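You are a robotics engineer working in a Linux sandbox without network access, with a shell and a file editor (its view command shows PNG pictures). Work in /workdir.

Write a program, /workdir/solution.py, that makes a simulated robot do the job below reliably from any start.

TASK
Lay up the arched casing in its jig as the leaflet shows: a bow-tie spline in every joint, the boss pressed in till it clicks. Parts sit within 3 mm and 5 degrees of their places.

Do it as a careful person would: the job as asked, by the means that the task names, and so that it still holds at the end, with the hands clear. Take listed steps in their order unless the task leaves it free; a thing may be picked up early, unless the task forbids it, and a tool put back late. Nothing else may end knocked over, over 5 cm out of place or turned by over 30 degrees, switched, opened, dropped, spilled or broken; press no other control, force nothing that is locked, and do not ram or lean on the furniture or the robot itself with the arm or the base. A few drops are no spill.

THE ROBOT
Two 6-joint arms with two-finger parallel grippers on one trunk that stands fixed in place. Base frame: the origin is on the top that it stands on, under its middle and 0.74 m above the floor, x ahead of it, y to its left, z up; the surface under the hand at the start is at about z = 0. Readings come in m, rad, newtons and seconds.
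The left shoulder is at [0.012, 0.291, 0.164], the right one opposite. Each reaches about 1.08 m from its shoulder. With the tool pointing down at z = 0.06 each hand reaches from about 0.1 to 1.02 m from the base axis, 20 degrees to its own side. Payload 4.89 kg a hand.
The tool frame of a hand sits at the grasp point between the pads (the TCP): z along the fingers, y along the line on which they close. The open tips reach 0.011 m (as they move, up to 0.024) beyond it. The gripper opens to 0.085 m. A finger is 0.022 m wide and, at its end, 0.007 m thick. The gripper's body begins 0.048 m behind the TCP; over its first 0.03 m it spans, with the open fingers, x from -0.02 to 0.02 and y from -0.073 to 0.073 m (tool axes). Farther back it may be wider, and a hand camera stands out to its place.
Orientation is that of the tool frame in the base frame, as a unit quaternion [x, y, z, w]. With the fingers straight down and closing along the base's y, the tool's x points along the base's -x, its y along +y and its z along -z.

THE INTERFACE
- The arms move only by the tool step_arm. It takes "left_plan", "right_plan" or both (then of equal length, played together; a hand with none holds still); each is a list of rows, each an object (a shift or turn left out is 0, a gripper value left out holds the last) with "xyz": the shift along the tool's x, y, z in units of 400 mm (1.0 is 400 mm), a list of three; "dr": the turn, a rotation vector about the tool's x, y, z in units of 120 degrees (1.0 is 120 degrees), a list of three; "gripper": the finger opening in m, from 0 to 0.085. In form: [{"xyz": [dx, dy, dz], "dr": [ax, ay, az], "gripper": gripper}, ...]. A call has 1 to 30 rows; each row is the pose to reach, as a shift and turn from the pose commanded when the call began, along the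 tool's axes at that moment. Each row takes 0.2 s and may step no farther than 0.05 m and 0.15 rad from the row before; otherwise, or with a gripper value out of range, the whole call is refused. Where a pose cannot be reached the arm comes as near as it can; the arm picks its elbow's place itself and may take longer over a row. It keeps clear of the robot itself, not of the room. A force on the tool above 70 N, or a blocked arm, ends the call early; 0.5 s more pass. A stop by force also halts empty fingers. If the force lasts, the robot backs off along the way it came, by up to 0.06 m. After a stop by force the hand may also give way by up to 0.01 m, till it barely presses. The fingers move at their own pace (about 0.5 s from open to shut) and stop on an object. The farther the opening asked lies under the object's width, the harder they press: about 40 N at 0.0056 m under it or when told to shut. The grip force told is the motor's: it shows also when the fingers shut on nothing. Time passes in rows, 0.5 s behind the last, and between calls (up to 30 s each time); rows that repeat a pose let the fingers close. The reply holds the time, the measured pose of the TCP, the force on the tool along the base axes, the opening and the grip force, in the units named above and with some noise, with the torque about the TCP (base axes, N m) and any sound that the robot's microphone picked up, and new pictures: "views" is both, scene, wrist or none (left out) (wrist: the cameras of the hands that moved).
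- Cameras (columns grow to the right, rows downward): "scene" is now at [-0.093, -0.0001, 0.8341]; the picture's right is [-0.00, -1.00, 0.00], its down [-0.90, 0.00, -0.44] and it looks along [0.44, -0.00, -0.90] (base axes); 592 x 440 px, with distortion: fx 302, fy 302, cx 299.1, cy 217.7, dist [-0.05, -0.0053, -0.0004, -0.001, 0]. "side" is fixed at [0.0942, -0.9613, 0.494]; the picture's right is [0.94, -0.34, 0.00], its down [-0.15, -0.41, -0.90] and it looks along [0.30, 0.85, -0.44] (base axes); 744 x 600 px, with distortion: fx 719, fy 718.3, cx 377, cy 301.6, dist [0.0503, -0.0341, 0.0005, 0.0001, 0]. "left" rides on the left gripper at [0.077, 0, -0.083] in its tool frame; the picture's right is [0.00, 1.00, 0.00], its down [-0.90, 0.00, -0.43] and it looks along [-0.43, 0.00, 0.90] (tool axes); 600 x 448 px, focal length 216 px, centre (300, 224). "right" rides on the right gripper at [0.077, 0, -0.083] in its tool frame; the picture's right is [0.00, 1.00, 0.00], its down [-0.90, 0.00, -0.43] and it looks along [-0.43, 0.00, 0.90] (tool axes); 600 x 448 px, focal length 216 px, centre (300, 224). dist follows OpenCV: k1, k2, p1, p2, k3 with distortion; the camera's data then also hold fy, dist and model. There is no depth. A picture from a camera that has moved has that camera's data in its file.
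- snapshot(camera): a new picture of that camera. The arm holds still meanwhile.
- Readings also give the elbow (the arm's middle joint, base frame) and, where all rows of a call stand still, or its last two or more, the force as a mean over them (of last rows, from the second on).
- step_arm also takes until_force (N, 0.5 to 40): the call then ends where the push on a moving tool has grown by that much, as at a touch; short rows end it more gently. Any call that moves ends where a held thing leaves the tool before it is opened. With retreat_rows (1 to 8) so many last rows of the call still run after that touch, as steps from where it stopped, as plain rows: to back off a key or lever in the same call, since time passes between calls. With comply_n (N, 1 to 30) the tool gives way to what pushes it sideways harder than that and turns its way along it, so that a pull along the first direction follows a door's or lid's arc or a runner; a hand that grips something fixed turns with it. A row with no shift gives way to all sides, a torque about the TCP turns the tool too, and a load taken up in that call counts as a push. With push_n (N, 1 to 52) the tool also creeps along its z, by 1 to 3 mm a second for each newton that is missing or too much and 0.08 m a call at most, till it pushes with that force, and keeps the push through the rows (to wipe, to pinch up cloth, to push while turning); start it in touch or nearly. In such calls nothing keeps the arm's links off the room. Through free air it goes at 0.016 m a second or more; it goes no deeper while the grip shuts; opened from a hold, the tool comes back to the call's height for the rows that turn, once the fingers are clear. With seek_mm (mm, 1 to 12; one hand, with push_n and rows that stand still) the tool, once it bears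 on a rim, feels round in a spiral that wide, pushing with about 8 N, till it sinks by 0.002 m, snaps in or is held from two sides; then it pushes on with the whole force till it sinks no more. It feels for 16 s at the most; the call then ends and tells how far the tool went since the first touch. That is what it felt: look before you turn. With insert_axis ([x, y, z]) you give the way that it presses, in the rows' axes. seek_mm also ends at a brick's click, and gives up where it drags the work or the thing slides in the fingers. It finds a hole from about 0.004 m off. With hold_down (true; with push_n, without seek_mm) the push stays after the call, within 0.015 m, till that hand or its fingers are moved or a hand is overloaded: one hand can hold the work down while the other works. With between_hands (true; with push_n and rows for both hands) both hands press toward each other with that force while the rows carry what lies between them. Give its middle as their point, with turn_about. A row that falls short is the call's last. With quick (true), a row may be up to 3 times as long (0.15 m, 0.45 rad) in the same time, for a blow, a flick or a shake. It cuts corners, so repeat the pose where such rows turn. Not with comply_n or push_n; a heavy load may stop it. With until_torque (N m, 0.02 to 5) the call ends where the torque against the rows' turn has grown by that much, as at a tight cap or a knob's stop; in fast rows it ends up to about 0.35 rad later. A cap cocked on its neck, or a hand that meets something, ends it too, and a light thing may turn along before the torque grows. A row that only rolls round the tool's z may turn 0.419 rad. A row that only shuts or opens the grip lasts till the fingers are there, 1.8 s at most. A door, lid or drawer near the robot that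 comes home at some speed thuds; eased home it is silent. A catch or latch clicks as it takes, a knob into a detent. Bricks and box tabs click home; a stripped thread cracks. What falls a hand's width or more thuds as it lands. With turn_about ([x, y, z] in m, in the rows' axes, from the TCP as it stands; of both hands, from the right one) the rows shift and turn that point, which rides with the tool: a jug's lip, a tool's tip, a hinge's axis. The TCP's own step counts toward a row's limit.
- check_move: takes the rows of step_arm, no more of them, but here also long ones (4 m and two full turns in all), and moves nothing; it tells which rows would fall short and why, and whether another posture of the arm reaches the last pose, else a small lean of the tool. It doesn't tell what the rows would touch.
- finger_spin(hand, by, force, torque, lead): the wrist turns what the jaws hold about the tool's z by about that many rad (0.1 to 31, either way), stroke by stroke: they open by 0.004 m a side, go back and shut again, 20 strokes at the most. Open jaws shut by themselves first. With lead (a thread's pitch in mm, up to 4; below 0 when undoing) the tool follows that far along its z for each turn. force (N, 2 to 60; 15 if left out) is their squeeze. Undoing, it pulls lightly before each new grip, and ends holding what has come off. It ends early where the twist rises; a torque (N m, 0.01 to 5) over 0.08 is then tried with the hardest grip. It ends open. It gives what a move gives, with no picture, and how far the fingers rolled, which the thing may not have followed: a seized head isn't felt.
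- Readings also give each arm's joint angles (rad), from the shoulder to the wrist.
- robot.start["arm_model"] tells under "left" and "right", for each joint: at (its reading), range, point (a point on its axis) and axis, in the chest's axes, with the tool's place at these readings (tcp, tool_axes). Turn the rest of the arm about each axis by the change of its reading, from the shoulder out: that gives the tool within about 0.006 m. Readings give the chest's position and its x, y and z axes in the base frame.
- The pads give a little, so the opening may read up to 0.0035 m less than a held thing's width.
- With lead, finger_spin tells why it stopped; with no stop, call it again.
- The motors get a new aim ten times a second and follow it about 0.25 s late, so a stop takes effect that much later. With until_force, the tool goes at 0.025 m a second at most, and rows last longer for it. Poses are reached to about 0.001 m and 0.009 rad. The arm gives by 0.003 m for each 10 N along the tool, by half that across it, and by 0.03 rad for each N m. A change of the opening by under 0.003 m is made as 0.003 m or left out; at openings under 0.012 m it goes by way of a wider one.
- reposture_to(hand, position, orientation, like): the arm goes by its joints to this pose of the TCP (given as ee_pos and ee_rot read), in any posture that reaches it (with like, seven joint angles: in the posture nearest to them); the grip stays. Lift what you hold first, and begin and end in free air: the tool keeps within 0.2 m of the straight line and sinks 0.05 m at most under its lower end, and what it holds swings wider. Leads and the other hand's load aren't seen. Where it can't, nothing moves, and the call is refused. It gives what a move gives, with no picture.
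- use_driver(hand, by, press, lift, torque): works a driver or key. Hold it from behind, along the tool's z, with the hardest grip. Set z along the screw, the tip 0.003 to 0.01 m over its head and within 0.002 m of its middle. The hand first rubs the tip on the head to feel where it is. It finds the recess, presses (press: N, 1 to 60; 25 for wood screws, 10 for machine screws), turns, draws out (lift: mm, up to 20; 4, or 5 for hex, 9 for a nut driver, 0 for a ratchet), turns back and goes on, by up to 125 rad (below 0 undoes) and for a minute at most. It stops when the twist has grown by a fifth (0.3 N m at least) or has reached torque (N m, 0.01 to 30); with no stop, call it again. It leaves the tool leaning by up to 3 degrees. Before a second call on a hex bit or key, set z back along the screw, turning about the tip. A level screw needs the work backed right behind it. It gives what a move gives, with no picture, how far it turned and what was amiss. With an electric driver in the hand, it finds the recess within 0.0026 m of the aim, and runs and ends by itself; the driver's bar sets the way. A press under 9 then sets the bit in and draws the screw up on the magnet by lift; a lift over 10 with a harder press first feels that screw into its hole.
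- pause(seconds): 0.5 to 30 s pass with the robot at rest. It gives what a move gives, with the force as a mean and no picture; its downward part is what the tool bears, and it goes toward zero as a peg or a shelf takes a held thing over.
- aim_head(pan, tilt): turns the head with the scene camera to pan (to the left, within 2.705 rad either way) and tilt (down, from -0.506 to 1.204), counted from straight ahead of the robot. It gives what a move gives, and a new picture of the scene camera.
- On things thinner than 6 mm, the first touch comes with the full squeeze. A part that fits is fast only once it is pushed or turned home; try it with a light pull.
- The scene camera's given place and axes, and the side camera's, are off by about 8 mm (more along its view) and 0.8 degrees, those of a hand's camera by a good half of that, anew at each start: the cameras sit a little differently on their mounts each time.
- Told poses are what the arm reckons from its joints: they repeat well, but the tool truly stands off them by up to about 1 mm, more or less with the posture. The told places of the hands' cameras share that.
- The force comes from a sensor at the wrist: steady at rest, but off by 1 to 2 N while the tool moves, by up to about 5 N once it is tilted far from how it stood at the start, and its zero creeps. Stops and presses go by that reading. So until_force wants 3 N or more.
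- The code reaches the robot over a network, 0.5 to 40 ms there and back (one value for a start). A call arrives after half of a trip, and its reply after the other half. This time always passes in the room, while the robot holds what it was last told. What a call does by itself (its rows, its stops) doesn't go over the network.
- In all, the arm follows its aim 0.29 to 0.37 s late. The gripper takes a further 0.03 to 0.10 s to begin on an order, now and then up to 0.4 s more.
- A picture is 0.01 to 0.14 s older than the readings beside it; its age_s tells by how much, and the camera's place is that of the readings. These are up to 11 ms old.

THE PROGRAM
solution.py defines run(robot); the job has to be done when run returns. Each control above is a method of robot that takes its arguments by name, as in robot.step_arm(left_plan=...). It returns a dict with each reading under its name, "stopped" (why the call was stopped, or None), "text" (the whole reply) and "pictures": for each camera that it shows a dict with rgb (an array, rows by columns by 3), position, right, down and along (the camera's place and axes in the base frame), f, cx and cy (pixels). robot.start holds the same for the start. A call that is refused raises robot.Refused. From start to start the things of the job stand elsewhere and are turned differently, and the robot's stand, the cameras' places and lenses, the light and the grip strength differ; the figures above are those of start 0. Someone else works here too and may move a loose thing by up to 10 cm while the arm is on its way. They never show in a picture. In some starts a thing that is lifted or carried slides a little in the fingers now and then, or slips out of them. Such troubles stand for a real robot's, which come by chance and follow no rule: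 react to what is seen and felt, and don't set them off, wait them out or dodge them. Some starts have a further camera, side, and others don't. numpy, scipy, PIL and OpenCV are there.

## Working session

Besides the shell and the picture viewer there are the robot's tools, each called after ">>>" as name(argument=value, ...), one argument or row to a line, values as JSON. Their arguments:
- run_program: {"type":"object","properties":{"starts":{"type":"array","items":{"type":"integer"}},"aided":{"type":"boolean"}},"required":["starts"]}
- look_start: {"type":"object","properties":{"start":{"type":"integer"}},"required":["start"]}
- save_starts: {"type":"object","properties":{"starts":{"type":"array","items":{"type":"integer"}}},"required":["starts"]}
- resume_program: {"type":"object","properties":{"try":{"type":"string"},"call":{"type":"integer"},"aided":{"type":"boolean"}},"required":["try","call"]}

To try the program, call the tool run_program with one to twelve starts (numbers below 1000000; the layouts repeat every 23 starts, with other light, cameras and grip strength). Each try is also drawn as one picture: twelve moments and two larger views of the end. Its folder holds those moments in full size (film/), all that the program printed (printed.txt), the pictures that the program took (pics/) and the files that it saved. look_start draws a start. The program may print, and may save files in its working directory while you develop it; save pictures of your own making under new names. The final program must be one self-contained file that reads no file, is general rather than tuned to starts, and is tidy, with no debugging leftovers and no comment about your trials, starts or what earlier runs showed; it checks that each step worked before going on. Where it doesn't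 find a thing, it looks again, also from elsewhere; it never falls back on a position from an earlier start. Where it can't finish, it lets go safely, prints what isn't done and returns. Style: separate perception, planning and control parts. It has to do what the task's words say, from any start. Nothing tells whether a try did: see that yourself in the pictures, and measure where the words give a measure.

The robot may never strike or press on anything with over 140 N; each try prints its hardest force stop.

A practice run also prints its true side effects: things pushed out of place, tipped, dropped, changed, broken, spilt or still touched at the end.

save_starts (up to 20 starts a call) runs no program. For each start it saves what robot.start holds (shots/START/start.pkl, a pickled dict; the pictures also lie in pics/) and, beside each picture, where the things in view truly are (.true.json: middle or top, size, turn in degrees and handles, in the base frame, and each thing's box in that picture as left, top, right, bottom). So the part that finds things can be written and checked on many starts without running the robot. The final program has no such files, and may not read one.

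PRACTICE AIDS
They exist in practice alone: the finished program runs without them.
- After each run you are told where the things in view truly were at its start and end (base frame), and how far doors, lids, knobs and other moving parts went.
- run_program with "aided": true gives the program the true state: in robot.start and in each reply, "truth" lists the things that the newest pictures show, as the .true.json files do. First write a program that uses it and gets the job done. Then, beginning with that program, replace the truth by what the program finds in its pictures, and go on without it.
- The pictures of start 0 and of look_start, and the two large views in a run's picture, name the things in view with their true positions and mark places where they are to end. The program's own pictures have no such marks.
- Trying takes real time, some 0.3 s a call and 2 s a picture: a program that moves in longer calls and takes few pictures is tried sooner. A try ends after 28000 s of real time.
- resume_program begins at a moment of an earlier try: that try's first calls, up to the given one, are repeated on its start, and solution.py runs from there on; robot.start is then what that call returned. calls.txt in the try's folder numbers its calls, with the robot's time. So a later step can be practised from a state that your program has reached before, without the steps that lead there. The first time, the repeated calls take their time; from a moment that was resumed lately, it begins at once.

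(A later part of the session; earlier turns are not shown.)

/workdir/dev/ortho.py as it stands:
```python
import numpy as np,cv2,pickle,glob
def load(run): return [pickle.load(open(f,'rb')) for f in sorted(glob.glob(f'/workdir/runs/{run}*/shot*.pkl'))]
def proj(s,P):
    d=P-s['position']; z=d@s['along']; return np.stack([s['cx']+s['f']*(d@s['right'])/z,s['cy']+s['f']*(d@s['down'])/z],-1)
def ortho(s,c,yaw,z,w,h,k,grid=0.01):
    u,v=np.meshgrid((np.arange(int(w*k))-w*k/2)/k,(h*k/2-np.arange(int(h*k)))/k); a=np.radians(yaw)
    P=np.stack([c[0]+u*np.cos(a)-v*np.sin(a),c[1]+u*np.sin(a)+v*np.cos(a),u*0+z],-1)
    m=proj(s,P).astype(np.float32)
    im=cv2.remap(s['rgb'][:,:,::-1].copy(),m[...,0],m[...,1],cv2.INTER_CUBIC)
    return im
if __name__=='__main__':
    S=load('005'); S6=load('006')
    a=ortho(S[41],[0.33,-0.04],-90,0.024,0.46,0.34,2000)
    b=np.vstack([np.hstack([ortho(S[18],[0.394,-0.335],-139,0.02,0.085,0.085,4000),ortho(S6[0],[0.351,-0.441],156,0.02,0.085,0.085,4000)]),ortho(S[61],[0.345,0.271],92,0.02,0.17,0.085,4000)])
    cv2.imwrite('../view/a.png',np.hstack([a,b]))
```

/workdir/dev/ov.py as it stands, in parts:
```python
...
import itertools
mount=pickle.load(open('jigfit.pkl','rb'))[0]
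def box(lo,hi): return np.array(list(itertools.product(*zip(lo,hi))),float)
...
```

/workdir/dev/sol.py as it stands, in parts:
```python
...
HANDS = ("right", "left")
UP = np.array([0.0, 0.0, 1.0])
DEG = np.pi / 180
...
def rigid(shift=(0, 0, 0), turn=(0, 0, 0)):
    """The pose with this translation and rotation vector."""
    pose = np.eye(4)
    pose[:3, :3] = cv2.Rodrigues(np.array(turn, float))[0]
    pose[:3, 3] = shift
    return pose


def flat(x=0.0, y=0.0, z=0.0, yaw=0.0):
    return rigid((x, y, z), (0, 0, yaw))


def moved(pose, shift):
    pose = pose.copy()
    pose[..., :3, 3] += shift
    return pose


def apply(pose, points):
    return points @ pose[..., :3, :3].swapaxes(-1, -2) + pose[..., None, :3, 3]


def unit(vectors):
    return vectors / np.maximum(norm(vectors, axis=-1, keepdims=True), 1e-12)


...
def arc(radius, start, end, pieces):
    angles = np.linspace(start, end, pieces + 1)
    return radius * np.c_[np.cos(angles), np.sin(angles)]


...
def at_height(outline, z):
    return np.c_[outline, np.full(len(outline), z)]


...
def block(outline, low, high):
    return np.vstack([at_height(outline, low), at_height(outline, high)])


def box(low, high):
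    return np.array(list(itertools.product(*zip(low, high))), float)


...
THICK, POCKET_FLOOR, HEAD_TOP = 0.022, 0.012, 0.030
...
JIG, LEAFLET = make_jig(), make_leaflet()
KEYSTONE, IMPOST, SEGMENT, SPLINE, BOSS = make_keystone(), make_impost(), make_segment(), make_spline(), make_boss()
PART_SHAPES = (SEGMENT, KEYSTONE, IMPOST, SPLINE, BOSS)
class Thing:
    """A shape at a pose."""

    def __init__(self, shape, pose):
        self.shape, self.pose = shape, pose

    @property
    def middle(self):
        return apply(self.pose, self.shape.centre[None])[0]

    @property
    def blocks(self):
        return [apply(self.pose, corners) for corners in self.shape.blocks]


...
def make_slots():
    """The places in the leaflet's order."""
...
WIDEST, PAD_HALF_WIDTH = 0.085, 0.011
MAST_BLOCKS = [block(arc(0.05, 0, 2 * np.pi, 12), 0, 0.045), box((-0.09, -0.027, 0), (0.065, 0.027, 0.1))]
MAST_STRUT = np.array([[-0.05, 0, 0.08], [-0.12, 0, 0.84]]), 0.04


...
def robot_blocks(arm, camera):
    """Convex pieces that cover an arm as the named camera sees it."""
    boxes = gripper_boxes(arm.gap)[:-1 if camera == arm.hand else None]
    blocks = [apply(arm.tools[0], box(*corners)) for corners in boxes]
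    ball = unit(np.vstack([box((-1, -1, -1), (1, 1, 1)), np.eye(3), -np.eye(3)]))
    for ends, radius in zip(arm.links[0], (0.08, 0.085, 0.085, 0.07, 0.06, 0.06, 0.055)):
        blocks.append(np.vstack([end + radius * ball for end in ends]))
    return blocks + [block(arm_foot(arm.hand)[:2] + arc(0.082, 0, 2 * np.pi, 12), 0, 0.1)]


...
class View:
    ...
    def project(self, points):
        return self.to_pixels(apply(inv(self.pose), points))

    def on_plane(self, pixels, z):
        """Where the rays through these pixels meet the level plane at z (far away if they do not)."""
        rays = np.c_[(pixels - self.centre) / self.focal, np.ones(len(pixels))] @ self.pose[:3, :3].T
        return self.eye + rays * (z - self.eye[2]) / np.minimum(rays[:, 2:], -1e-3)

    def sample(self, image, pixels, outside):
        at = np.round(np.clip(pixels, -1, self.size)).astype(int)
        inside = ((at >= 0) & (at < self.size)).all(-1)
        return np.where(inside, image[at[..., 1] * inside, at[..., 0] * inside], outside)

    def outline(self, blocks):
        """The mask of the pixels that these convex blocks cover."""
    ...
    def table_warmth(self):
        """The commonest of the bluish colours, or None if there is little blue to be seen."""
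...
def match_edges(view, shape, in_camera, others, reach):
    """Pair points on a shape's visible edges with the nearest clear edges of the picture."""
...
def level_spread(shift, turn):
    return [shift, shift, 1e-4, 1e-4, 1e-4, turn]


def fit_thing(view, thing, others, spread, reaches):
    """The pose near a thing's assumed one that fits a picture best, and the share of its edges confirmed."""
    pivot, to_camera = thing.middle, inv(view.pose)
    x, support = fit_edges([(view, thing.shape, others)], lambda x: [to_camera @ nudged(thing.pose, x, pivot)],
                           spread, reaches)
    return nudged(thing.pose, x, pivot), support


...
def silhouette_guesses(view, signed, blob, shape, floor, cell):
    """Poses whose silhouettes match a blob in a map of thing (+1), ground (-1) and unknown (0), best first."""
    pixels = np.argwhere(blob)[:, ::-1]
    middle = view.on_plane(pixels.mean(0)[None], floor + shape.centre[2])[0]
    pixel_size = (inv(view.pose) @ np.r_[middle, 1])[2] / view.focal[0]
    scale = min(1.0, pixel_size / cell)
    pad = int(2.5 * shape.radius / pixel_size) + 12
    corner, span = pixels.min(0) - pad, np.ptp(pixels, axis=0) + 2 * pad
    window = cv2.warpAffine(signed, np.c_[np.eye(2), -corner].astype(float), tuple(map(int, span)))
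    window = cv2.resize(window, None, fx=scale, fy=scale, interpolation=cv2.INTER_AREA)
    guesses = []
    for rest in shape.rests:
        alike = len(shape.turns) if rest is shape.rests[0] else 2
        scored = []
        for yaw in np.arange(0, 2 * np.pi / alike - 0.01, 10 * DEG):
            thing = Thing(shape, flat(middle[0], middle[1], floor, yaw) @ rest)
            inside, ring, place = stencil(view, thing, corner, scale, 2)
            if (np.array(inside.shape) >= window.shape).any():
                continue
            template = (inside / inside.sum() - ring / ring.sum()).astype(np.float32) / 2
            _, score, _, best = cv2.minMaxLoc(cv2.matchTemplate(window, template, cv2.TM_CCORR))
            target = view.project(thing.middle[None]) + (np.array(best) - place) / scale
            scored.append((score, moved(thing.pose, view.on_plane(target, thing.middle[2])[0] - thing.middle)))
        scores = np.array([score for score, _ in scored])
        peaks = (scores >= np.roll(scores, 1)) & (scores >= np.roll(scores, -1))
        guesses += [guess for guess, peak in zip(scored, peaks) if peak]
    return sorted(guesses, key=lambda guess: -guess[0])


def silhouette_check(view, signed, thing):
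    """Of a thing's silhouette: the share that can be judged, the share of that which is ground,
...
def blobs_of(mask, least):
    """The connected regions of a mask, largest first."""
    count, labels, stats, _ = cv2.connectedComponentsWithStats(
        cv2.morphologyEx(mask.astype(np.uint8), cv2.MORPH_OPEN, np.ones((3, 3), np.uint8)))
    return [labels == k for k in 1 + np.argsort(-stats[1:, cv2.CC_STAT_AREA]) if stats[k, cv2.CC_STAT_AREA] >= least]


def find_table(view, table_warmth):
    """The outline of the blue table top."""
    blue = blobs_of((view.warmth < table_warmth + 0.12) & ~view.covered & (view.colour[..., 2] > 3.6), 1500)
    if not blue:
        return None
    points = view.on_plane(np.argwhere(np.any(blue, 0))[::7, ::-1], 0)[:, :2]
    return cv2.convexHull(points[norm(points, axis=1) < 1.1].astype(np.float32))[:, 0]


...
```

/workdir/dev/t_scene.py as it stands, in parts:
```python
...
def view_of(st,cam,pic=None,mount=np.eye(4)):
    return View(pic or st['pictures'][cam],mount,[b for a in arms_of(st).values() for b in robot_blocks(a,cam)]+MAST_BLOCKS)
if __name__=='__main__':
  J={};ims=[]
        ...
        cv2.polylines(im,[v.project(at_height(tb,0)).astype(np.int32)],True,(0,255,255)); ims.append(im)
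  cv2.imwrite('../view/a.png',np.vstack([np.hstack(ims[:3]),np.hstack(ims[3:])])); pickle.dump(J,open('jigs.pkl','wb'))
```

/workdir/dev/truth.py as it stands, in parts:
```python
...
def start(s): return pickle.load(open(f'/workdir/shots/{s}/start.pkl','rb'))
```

```bash
cd /workdir/src; python - <<'E'
import re
s=open('30_vision.py').read()
s=s.replace("""            thing = Thing(shape, flat(middle[0], middle[1], floor, yaw) @ rest)
""","""            thing = Thing(shape, flat(z=floor, yaw=yaw) @ rest)
            thing.pose = moved(thing.pose, (middle - thing.middle) * [1, 1, 0])
""")
s=s.replace('''    """The outline of the blue table top."""''','''    """The corners of the blue table top."""''')
s=s.replace("""    return cv2.convexHull(points[norm(points, axis=1) < 1.1].astype(np.float32))[:, 0]
""","""    return cv2.boxPoints(cv2.minAreaRect(points[norm(points, axis=1) < 1.1].astype(np.float32)))
""")
open('30_vision.py','w').write(s)
s=open('20_robot.py').read()
s=s.replace("""MAST_BLOCKS = [block(arc(0.05, 0, 2 * np.pi, 12), 0, 0.045), box((-0.09, -0.027, 0), (0.065, 0.027, 0.1))]
MAST_STRUT = np.array([[-0.05, 0, 0.08], [-0.12, 0, 0.84]]), 0.04
""","""MAST_FOOT = [block(arc(0.05, 0, 2 * np.pi, 12), 0, 0.045), box((-0.09, -0.027, 0), (0.065, 0.027, 0.1))]
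MAST = np.vstack([box((-0.13, -0.027, 0.08), (-0.02, 0.027, 0.1)), box((-0.2, -0.027, 0.7), (-0.12, 0.027, 0.75))])
""")
s=s.replace("""    for ends, radius in zip(arm.links[0], (0.08, 0.085, 0.085, 0.07, 0.06, 0.06, 0.055)):
""","""    elbow = np.array([arm.links[0, 2, 1], arm.links[0, 3, 0]])
    for ends, radius in zip([elbow, *arm.links[0]], (0.105, 0.08, 0.085, 0.07, 0.06, 0.06, 0.06, 0.055)):
""")
open('20_robot.py','w').write(s)
s=open('10_shapes.py').read()
s=s.replace('''    """A shape at a pose."""

    def __init__(self, shape, pose):
        self.shape, self.pose = shape, pose
''','''    """A shape at a pose, and from how far it was last measured."""

    def __init__(self, shape, pose, seen_from=np.inf):
        self.shape, self.pose, self.seen_from = shape, pose, seen_from
''')
open('10_shapes.py','w').write(s)
E
cat > 40_world.py <<'E'
class World:
    """What is known of the table: the jig, the leaflet, the parts, and where parts may still hide."""

    def __init__(self, table, jig, leaflet):
        self.table, self.jig, self.leaflet = table, jig, leaflet
        self.slots, self.loose, self.strays = make_slots(), [], []
        self.blue = {}
        (near, right), (far, left) = table.min(0), table.max(0)
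        spots = np.array(list(itertools.product(np.arange(near, far, 0.01), np.arange(right, left, 0.01))))
        self.spots = at_height(spots[[cv2.pointPolygonTest(table, tuple(spot), True) > 0.02 for spot in spots]], 0)
        self.doubt = np.ones(len(self.spots))
        self.bare = np.zeros(len(self.spots), bool)

    def placed(self):
        return [slot.part for slot in self.slots if slot.part]

    def things(self, without=None):
        return [thing for thing in [self.jig] + self.placed() + self.loose if thing is not without]

    def lacking(self):
        """The shapes of which fewer are known than the job needs."""
        return [shape for shape in PART_SHAPES if sum(part.shape is shape for part in self.loose)
                < sum(slot.shape is shape and not slot.part for slot in self.slots)]

    def hidden(self, view):
        """The pixels in which the bare table cannot show."""
        fixtures = [block for thing in [self.jig, self.leaflet] + self.placed() for block in thing.blocks]
        off_table = view.outline([block(self.table, 0, 0)]) == 0
        return view.covered | off_table | (cv2.dilate(view.outline(fixtures), np.ones((7, 7), np.uint8)) > 0)

    def signed_map(self, view, camera):
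        """Per pixel: +1 for wood on the table, -1 for the bare table, 0 for unknown."""
        blue = view.table_warmth()
        if blue is not None:
            self.blue.setdefault(camera, []).append(blue)
        if camera not in self.blue:
            return np.zeros_like(view.warmth)
        signed = np.clip((view.warmth - np.median(self.blue[camera]) - 0.25) / 0.1, -1, 1)
        return (signed * ~self.hidden(view)).astype(np.float32)

    def unexplained(self, view, signed, slack):
        known = view.outline([corners for part in self.loose for corners in part.blocks])
        return signed * (cv2.dilate(known, np.ones((slack, slack), np.uint8)) == 0)

    def read_overview(self, view):
        """Renew from a head picture where unknown parts may lie."""
        signed = self.unexplained(view, self.signed_map(view, "scene"), 13)
        wood, blue = (cv2.blur((sign * signed > 0.3).astype(np.float32), (7, 7)) for sign in (1, -1))
        pixels = view.project(self.spots)
        self.bare = view.sample(blue, pixels, 0) > 0.97
        self.doubt = np.where(view.sample(wood, pixels, 0) > 0.1, 10, np.where(self.bare, 0.02, 1.0))
        for thing in self.things() + [self.leaflet]:
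            self.doubt[footprint_distance(thing, self.spots) < 0.005] = 0

    def read_close_view(self, view, hand):
        """Follow the known parts in a hand's picture, and add those that are new."""
        signed = self.signed_map(view, hand)
        self.loose = [part for part in self.loose if self._follow(view, signed, part)]
        self.strays = []
        waiting = blobs_of(self.unexplained(view, signed, 7) > 0.3, 40)
        while waiting:
            blob = waiting.pop(0)
            patch = view.on_plane(np.argwhere(blob)[:, ::-1], 0.012)
            extent = np.ptp(patch, axis=0).max()
            if not 0.012 < extent < 0.3 or not in_good_sight(view.eye, patch.mean(0)):
                continue
            part = self._identify(view, signed, blob, extent)
            if part:
                self.loose = [other for other in self.loose if norm(other.middle - part.middle) > 0.018] + [part]
                waiting += blobs_of(blob & (self.unexplained(view, signed, 7) > 0.3), 60)
            elif np.median(signed[blob]) > 0.9:
                self.strays.append(block(cv2.convexHull(patch[:, :2].astype(np.float32))[:, 0], 0, HEAD_TOP))
        seen = view.sample(signed, view.project(self.spots), 0) * in_good_sight(view.eye, self.spots)
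        self.bare |= seen < -0.5
        self.doubt[seen < -0.5] *= 0.01
        self.doubt[seen > 0] *= 0.5
        for part in self.loose:
            self.doubt[footprint_distance(part, self.spots) < 0.01] = 0

    def _measure(self, view, signed, shape, pose, others, reaches):
        """A guess refined on the picture's edges, with a mark for it (0 if the picture speaks against it)."""
        part = Thing(shape, pose)
        part.pose, support = fit_thing(view, part, others, level_spread(0.004, 0.12), reaches)
        part.seen_from = norm(part.middle - view.eye)
        _, ground, clutter = silhouette_check(view, signed, part)
        return part, (support - ground - 0.5 * clutter) * (support > 0.5 and ground < 0.15 and clutter < 0.45)

    def _follow(self, view, signed, part):
        """Measure a known part anew if this picture allows it; False if it is no longer there."""
        judged, ground, _ = silhouette_check(view, signed, part)
        distance = norm(part.middle - view.eye)
        if judged < 0.6 or not in_good_sight(view.eye, part.middle):
            return judged < 0.3 or ground < 0.8
        if distance > max(1.2 * part.seen_from, CLOSE_VIEW):
            return ground < 0.45
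        poses = [part.pose]
        if part.shape is IMPOST:
            poses.append(part.pose @ flat(yaw=np.pi))
        found, mark = max((self._measure(view, signed, part.shape, pose, self.things(part), (5, 3, 2, 2))
                           for pose in poses), key=lambda fit: fit[1])
        if mark > 0.55:
            part.pose, part.seen_from = found.pose, found.seen_from
        return mark > 0.55 or (judged < 0.85 and ground < 0.15)

    def _identify(self, view, signed, blob, extent):
        """The part that best explains a blob, if any does."""
        fresh = self.unexplained(view, signed, 1)
        guesses = [(score, shape, pose) for shape in PART_SHAPES if shape.radius < extent
                   for score, pose in silhouette_guesses(view, fresh, blob, shape, 0, shape.radius / 25)[:4]]
        guesses.sort(key=lambda guess: -guess[0])
        fits = [self._measure(view, fresh, shape, pose, self.things(), (4, 3, 2, 2))
                for score, shape, pose in guesses[:6] if score > max(0.5, guesses[0][0] - 0.15)]
        part, mark = max(fits, key=lambda fit: fit[1], default=(None, 0))
        if mark > 0.5 and silhouette_check(view, fresh, part)[0] > 0.75:
            return part if blob.flat[np.flatnonzero(view.outline(part.blocks))].any() else None
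        return None


CLOSE_VIEW = 0.25


def in_good_sight(eye, points):
    """Whether points on the table are near enough, and seen steeply enough, to tell parts apart."""
    rays = eye - points
    return (norm(rays, axis=-1) < 0.5) & (unit(rays)[..., 2] > 0.55)


def footprint_distance(thing, points):
    """How far points are from a thing's bounding box, seen from above."""
    local = apply(inv(thing.pose), points * [1, 1, 0] + thing.middle * UP)
    return norm(local - np.clip(local, thing.shape.low, thing.shape.high), axis=1)


E
cd /workdir; cat src/[1-8]*.py > dev/sol.py; cd dev; sed -i 's/+MAST_BLOCKS/+MAST_FOOT+[MAST]/' t_scene.py; python t_scene.py | cut -d']' -f2- | head -23
cat > t_parts.py <<'E'
from t_scene import *
import sol
from ortho import load
J=pickle.load(open('jigs.pkl','rb')); M=pickle.load(open('jigfit.pkl','rb'))[0]
mount={h:rigid(M[h][:3],M[h][3:6]) for h in HANDS}
NAME={'tap':KEYSTONE,'ree':IMPOST,'cur':SEGMENT,'bow':SPLINE,'rou':BOSS}
def draw(v,W):
    im=((v.tone/10)**2-10)[:,:,::-1].clip(0,255).astype(np.uint8); im[v.covered]=im[v.covered]//2+np.uint8([0,0,60])
    for t in W.loose:
        m=match_edges(v,t.shape,inv(v.pose)@t.pose,[],2)
        for p in v.project(apply(t.pose,m.points)): cv2.circle(im,np.round(p).astype(int).tolist(),0,(0,255,0))
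        cv2.putText(im,t.shape.name[:3],(v.project(t.middle[None])[0]+[12,0]).astype(int).tolist(),0,.4,(0,255,255))
    for b in W.strays: cv2.polylines(im,[cv2.convexHull(v.project(b).astype(np.int32))],True,(255,0,255))
    return im
if __name__=='__main__':
    st=truth.start(0); v=view_of(st,'scene'); tb=find_table(v,v.table_warmth())
    S=load('005')[0:68:3]+load('006')[0:15:3]+load('007')[1:6]; ims=[]
    om=sol.World._measure; log=[]
    def meas(self,*a):
        r=om(self,*a); log.append((r[0].shape.name[:3],round(float(r[1]),2))); return r
    sol.World._measure=meas
    for i,s in enumerate(S):
        W=World(tb,Thing(JIG,flat(.256,-.030,0,-90*DEG)),Thing(LEAFLET,J[0][1])); t0=time.time(); log.clear()
        v=view_of(s['reading'],s['cam'],s,mount[s['cam']]); W.read_close_view(v,s['cam']); out=[]
        for p in W.loose:
            t=min([t for t in truth.things(0) if NAME.get(t['name'][:3]) is p.shape],key=lambda t:norm(t['centre'][:2]-p.middle[:2]))
            e=(np.degrees(np.arctan2(p.pose[1,0],p.pose[0,0]))-t['yaw']); per=360/len(p.shape.turns); e=(e+per/2)%per-per/2
            out.append(f"{p.shape.name[:3]} {norm(t['centre'][:2]-p.middle[:2])*1000:.0f}/{e:.0f}"+('' if p.pose[2,2]>.9 else ' LYING'))
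        print(i,round(time.time()-t0,1),len(W.strays),'|'.join(out),*([log] if i in (6,7,20) else []))
        if i in (0,3,6,11,14,20,23,28,29): ims.append(draw(v,W))
    cv2.imwrite('../view/a.png',np.vstack([np.hstack(ims[k:k+3]) for k in (0,3,6)]))
E
python t_parts.py
```

```text
 [-0.1  -0.62] [0.76 0.58] (0.252, -0.02, -89.5) (-7.0, 11.0, 0.5) 0.1 0.5
 [-0.1  -0.72] [0.77 0.47] (0.253, -0.128, -89.6) (-7.0, 4.0, 0.0) 0.1 0.4
 [-0.1  -0.53] [0.75 0.66] (0.243, 0.068, -89.4) (-15.0, -2.0, 1.5) 0.1 0.5
 [-0.09 -0.51] [0.81 0.67] (0.255, 0.079, -89.6) (-5.0, 12.0, 0.0) 0.1 0.5
 [-0.11 -0.75] [0.78 0.47] (0.263, -0.142, -90.0) (10.0, -14.0, -1.0) 0.1 0.4
 [-0.1  -0.62] [0.76 0.57] (0.255, -0.026, -89.5) (-4.0, 6.0, 0.0) 0.1 0.4
 [-0.11 -0.53] [0.74 0.67] (0.237, 0.072, -90.1) (-20.0, 1.0, 1.0) 0.1 0.4
 [-0.1  -0.53] [0.75 0.66] (0.246, 0.065, -90.3) (-11.0, -4.0, -1.5) 0.1 0.4
 [-0.1  -0.59] [0.77 0.62] (0.254, 0.018, -89.4) (-2.0, 1.0, 0.5) 0.1 0.4
 [-0.09 -0.54] [0.77 0.67] (0.256, 0.066, -89.9) (3.0, -10.0, 2.5) 0.1 0.4
 [-0.08 -0.52] [0.8  0.68] (0.267, 0.077, -90.1) (14.0, 7.0, 0.0) 0.1 0.5
 [-0.11 -0.63] [0.83 0.57] (0.235, -0.03, -89.9) (-22.0, 2.0, -1.0) 0.1 0.5
 [-0.1  -0.61] [0.74 0.57] (0.247, -0.021, -90.1) (-14.0, 9.0, -0.5) 0.1 0.4
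 [-0.1 -0.7] [0.75 0.5 ] (0.244, -0.094, -90.0) (-15.0, -16.0, 0.0) 0.1 0.4
 [-0.09 -0.53] [0.76 0.65] (0.252, 0.063, -89.8) (-6.0, -9.0, 2.5) 0.1 0.4
 [-0.1 -0.6] [0.77 0.6 ] (0.247, 0.007, -90.0) (-13.0, -14.0, 0.5) 0.1 0.4
 [-0.1  -0.53] [0.85 0.67] (0.25, 0.07, -91.0) (-10.0, -5.0, -0.5) 0.1 0.4
 [-0.1  -0.58] [0.86 0.63] (0.251, 0.02, -90.9) (-6.0, -3.0, -1.0) 0.1 0.4
 [-0.11 -0.74] [0.75 0.46] (0.246, -0.135, -89.9) (-15.0, -8.0, 0.5) 0.1 0.4
 [-0.08 -0.62] [0.8  0.59] (0.273, -0.017, -89.2) (24.0, 16.0, 0.0) 0.1 0.4
 [-0.09 -0.54] [0.78 0.65] (0.262, 0.06, -89.4) (4.0, -7.0, 1.0) 0.2 0.4
 [-0.09 -0.63] [0.76 0.57] (0.258, -0.031, -90.4) (4.0, -5.0, 0.0) 0.1 0.5
 [-0.16 -0.5 ] [0.71 0.71] (0.198, 0.109, -90.5) (-9.0, -15.0, 0.0) 0.1 0.4
0 0.7 5 seg 1/0|seg 1/0|key 1/-0
1 0.7 4 seg 2/0|seg 1/0|key 0/-0
2 0.6 5 seg 1/1
3 0.3 2 spl 1/0
4 0.0 0 
5 0.1 0 seg 1/0
6 0.4 1 key 0/-1|imp 1/-0|spl 1/-0 [('key', 0.57), ('imp', 0.77), ('imp', 0.64), ('imp', 0.0), ('imp', 0.0), ('spl', 0.63), ('spl', 0.0), ('spl', 0.0), ('spl', 0.0)]
7 0.3 2  [('key', 0.0), ('key', 0.0), ('key', -0.0), ('imp', -0.0), ('imp', 0.0), ('seg', -0.0)]
8 0.1 1 spl 1/0
9 0.0 0 
10 0.0 0 
11 0.0 0 
12 0.0 0 
13 0.1 1 
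14 0.4 3 spl 1/0
15 0.4 6 imp 2/-0
16 0.8 6 seg 1/1|seg 1/0|key 1/-0|imp 1/-0
17 0.2 2 spl 1/-0
18 0.0 0 
19 0.1 1 
20 0.3 2  [('imp', 0.0), ('imp', 0.0), ('key', -0.0), ('imp', 0.0), ('imp', 0.0), ('key', -0.0), ('imp', 0.0), ('imp', 0.0)]
21 0.5 2 seg 3/-1|seg 2/0
22 0.4 3 
23 0.3 1 imp 0/-0|spl 1/-0|bos 1/13
24 0.6 6 imp 0/-0|key 1/-0|spl 4/-83 LYING
25 0.4 2 key 1/-1|spl 1/-0|spl 79/4
26 0.2 1 spl 79/4|bos 1/12
27 0.1 1 bos 1/-5
28 0.2 2 
29 0.0 0 
30 0.0 1 
31 0.2 3 spl 0/-0
32 0.2 1 
```

View /workdir/view/a.png

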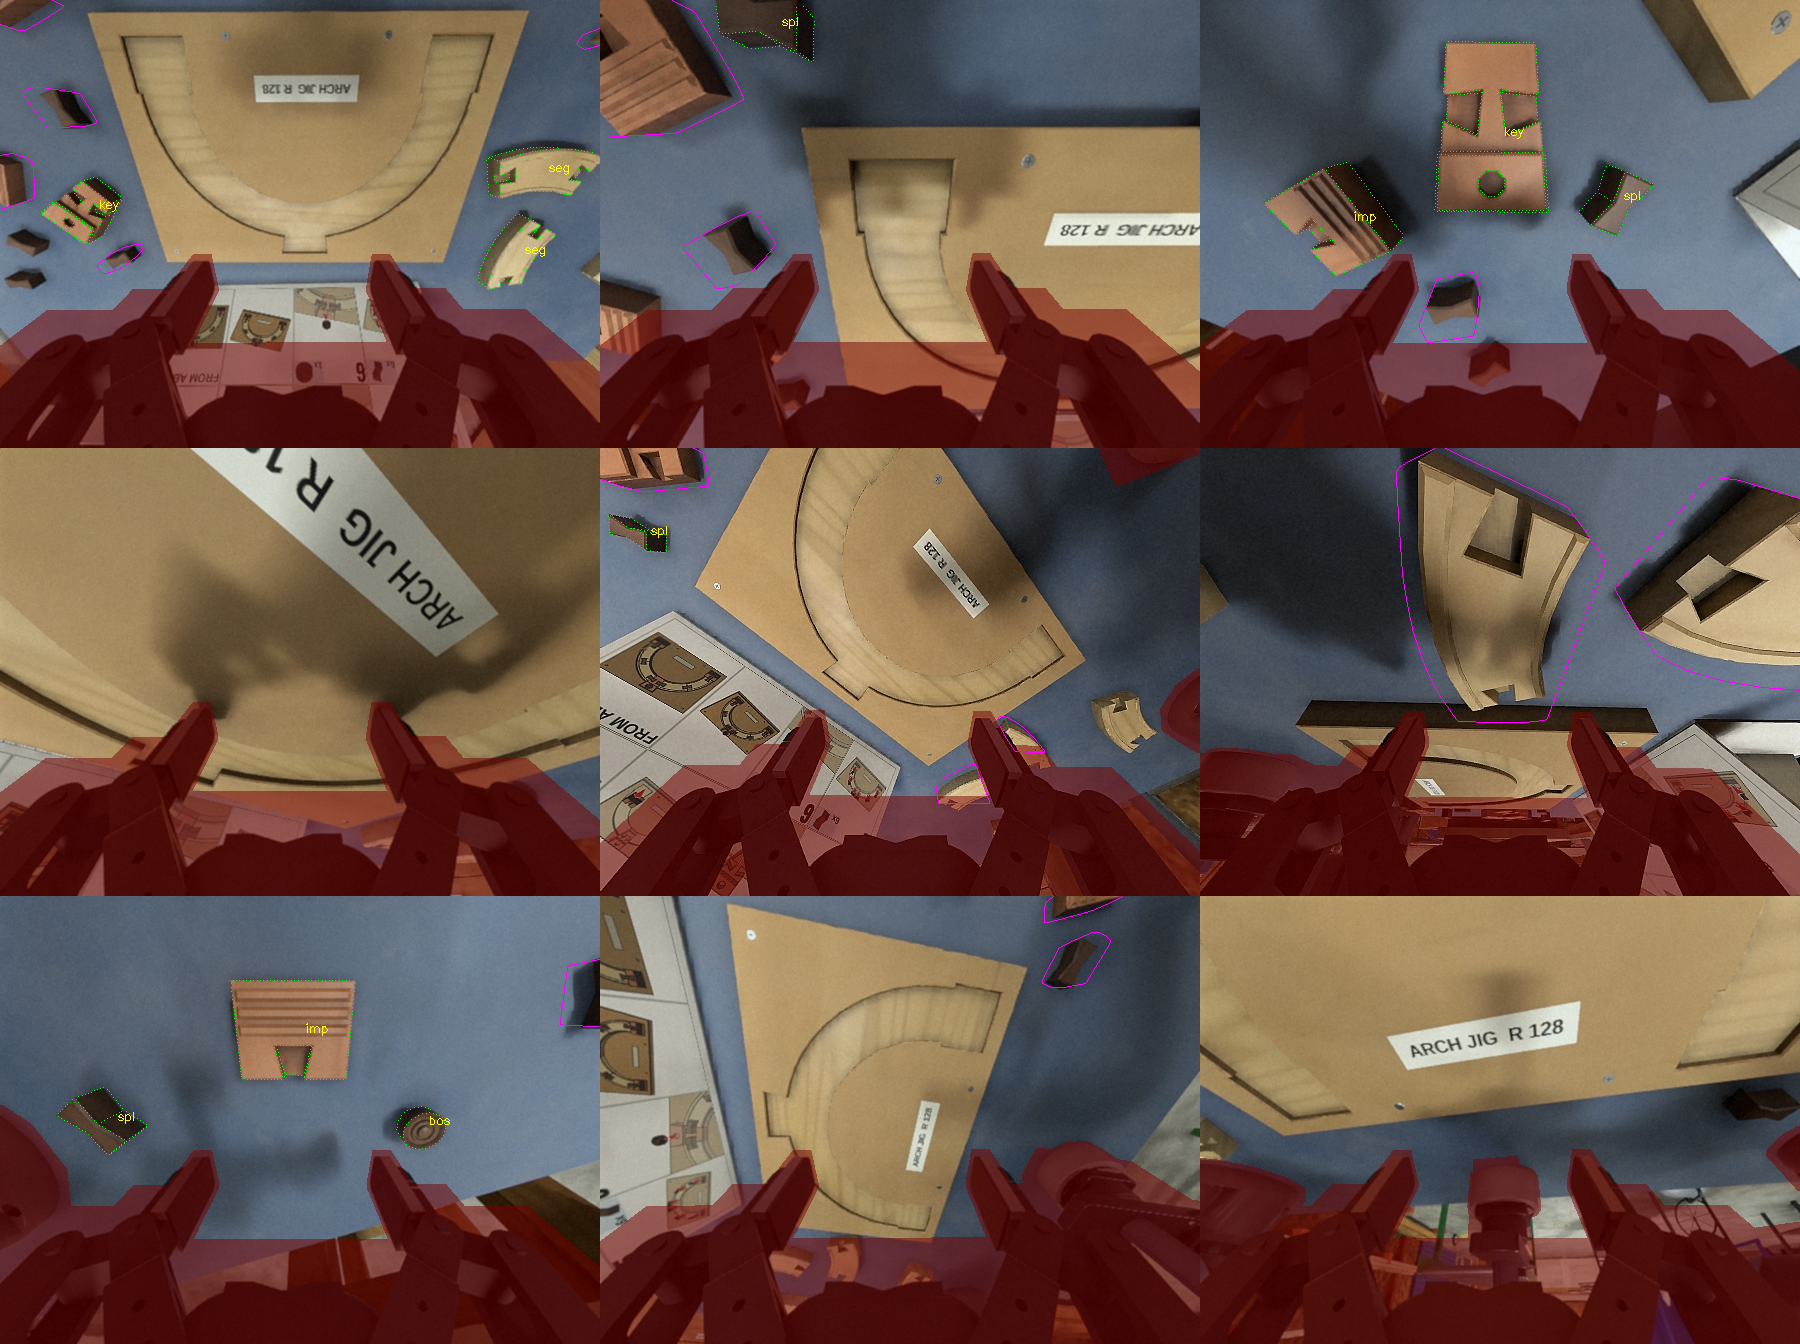

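```bash
cd /workdir/dev; cat > t2.py <<'E'
from t_parts import *
st=truth.start(0); v=view_of(st,'scene'); tb=find_table(v,v.table_warmth())
S=load('005')[0:68:3]+load('006')[0:15:3]+load('007')[1:6]; ims=[]
for i in (0,3,6,7,20,24):
    s=S[i]; W=World(tb,Thing(JIG,flat(.256,-.030,0,-90*DEG)),Thing(LEAFLET,J[0][1]))
    v=view_of(s['reading'],s['cam'],s,mount[s['cam']]); sg=W.signed_map(v,s['cam']); ims.append(np.uint8(np.clip((v.warmth-W.blue[s['cam']][0])*400+50,0,255)))
    print(i,W.blue)
    for blob in blobs_of(sg>.3,150)[:5]:
        g=sorted([(score, shape.name[:3], pose,shape) for shape in PART_SHAPES for score, pose in silhouette_guesses(v, sg, blob, shape, 0, shape.radius / 25)[:2]],key=lambda g:-g[0])[:4]
        out=[]
        for sc,n,p,sh in g:
            t=Thing(sh,p); t.pose,sup=fit_thing(v,t,[],level_spread(.004,.12),(4,3,2,2)); out.append(f"{n}{'' if p[2,2]>.9 else 'L'} {sc:.2f} s{sup:.2f} "+','.join('%.2f'%x for x in silhouette_check(v,sg,t)))
        print('   ',np.argwhere(blob).mean(0)[::-1].round(),' | '.join(out))
cv2.imwrite('../view/a.png',np.vstack([np.hstack(ims[k:k+3]) for k in (0,3)]))
E
python t2.py
```

```text
0 {'right': [np.float32(-0.27)]}
    [539. 170.] seg 0.82 s0.89 1.00,0.03,0.00 | key 0.73 s0.30 1.00,0.09,0.40 | key 0.68 s0.28 1.00,0.10,0.42 | imp 0.66 s0.32 1.00,0.01,0.45
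    [514. 252.] seg 0.89 s0.82 1.00,0.04,0.00 | seg 0.72 s0.40 1.00,0.12,0.14 | imp 0.63 s0.44 1.00,0.10,0.23 | imp 0.63 s0.25 1.00,0.14,0.23
    [ 84. 210.] key 0.91 s0.73 1.00,0.05,0.00 | spl 0.77 s0.71 1.00,0.24,0.00 | splL 0.77 s0.70 1.00,0.19,0.00 | seg 0.69 s0.32 1.00,0.20,0.08
    [ 11. 182.] key 0.74 s0.73 1.00,0.05,0.00 | seg 0.66 s0.34 1.00,0.19,0.17 | seg 0.65 s0.35 1.00,0.20,0.19 | spl 0.62 s0.68 1.00,0.24,0.00
    [ 65. 108.] splL 0.80 s0.62 1.00,0.20,0.00 | spl 0.79 s0.73 1.00,0.20,0.00 | bos 0.61 s0.43 1.00,0.12,0.23 | key 0.60 s0.33 1.00,0.23,0.44
3 {'right': [np.float32(-0.24999999)]}
    [52. 68.] splL 0.58 s0.52 0.77,0.15,0.03 | imp 0.56 s0.77 0.73,0.02,0.00 | imp 0.56 s0.55 0.74,0.03,0.00 | spl 0.51 s0.38 0.82,0.13,0.15
    [167.  23.] spl 0.64 s0.71 0.87,0.08,0.00 | splL 0.55 s0.40 0.83,0.18,0.01 | imp 0.52 s0.36 0.77,0.07,0.05 | imp 0.52 s0.33 0.77,0.07,0.05
    [ 22. 307.] splL 0.41 s0.44 0.78,0.06,0.15 | spl 0.41 s0.53 0.75,0.06,0.15 | imp 0.37 s0.20 1.00,0.69,0.00 | imp 0.37 s0.20 1.00,0.68,0.00
    [138. 246.] splL 0.85 s0.64 1.00,0.15,0.00 | spl 0.82 s0.73 1.00,0.18,0.00 | key 0.55 s0.23 0.74,0.38,0.14 | bos 0.55 s0.46 1.00,0.08,0.31
6 {'right': [np.float32(-0.24999999)]}
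    [291. 129.] key 0.89 s0.60 1.00,0.03,0.00 | imp 0.70 s0.33 1.00,0.15,0.58 | imp 0.70 s0.33 1.00,0.16,0.57 | splL 0.69 s0.40 1.00,0.23,0.06
    [140. 215.] imp 0.75 s0.87 1.00,0.03,0.14 | imp 0.75 s0.74 1.00,0.03,0.14 | seg 0.69 s0.19 0.97,0.36,0.21 | key 0.68 s0.24 1.00,0.15,0.39
    [414. 199.] spl 0.86 s0.76 1.00,0.13,0.00 | splL 0.80 s0.57 1.00,0.17,0.00 | key 0.70 s0.23 1.00,0.13,0.38 | seg 0.69 s0.21 1.00,0.37,0.24
    [253. 303.] splL 0.82 s0.60 1.00,0.17,0.00 | spl 0.81 s0.73 1.00,0.19,0.00 | key 0.61 s0.25 0.99,0.35,0.12 | key 0.59 s0.23 1.00,0.41,0.17
7 {'right': [np.float32(-0.29000002)]}
    [270. 158.] key 0.74 s0.30 1.00,0.13,0.25 | key 0.68 s0.30 1.00,0.10,0.34 | imp 0.61 s0.23 1.00,0.06,0.40 | imp 0.61 s0.26 1.00,0.06,0.40
    [  7. 114.] seg 0.30 s0.21 1.00,0.24,0.34 | seg 0.28 s0.21 1.00,0.25,0.34 | key 0.21 s0.20 1.00,0.39,0.46 | key 0.21 s0.22 1.00,0.28,0.49
    [587. 348.] splL 0.34 s0.57 0.74,0.00,0.02 | splL 0.30 s0.49 0.61,0.00,0.00 | bos 0.25 s0.53 0.80,0.00,0.10 | imp 0.18 s0.33 0.34,0.00,0.00
20 {'left': [np.float32(-0.22999999)]}
    [290. 128.] imp 0.67 s0.32 1.00,0.12,0.24 | imp 0.67 s0.46 1.00,0.10,0.21 | key 0.61 s0.29 0.99,0.08,0.66 | key 0.52 s0.28 1.00,0.18,0.38
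    [532. 137.] imp 0.60 s0.45 0.86,0.02,0.28 | imp 0.60 s0.46 0.84,0.01,0.31 | splL 0.45 s0.43 1.00,0.02,0.69 | spl 0.45 s0.42 1.00,0.01,0.80
    [  9. 148.] seg 0.37 s0.25 1.00,0.40,0.28 | seg 0.26 s0.31 0.95,0.62,0.10 | bos 0.23 s0.57 0.17,0.08,0.00 | spl 0.19 s0.56 0.19,0.31,0.02
24 {'right': [np.float32(-0.27)]}
    [291. 131.] imp 0.82 s0.87 1.00,0.00,0.08 | imp 0.82 s0.66 1.00,0.00,0.09 | key 0.62 s0.26 1.00,0.32,0.02 | key 0.62 s0.26 1.00,0.32,0.04
    [287. 295.] key 0.86 s0.76 1.00,0.03,0.04 | key 0.61 s0.33 0.98,0.18,0.12 | imp 0.57 s0.40 1.00,0.06,0.34 | imp 0.57 s0.41 1.00,0.06,0.35
    [563.  26.] bos 0.44 s0.33 0.72,0.13,0.05 | splL 0.34 s0.42 0.41,0.11,0.00 | spl 0.33 s0.54 0.37,0.06,0.00 | seg 0.25 s0.21 1.00,0.58,0.42
    [469. 266.] splL 0.89 s0.68 1.00,0.07,0.00 | spl 0.85 s0.71 1.00,0.13,0.00 | key 0.57 s0.23 1.00,0.45,0.21 | seg 0.57 s0.17 1.00,0.57,0.14
    [ 17. 179.] splL 0.43 s0.76 0.50,0.12,0.00 | spl 0.41 s0.75 0.44,0.11,0.00 | bos 0.39 s0.38 0.77,0.20,0.13 | imp 0.23 s0.50 0.19,0.19,0.00
```

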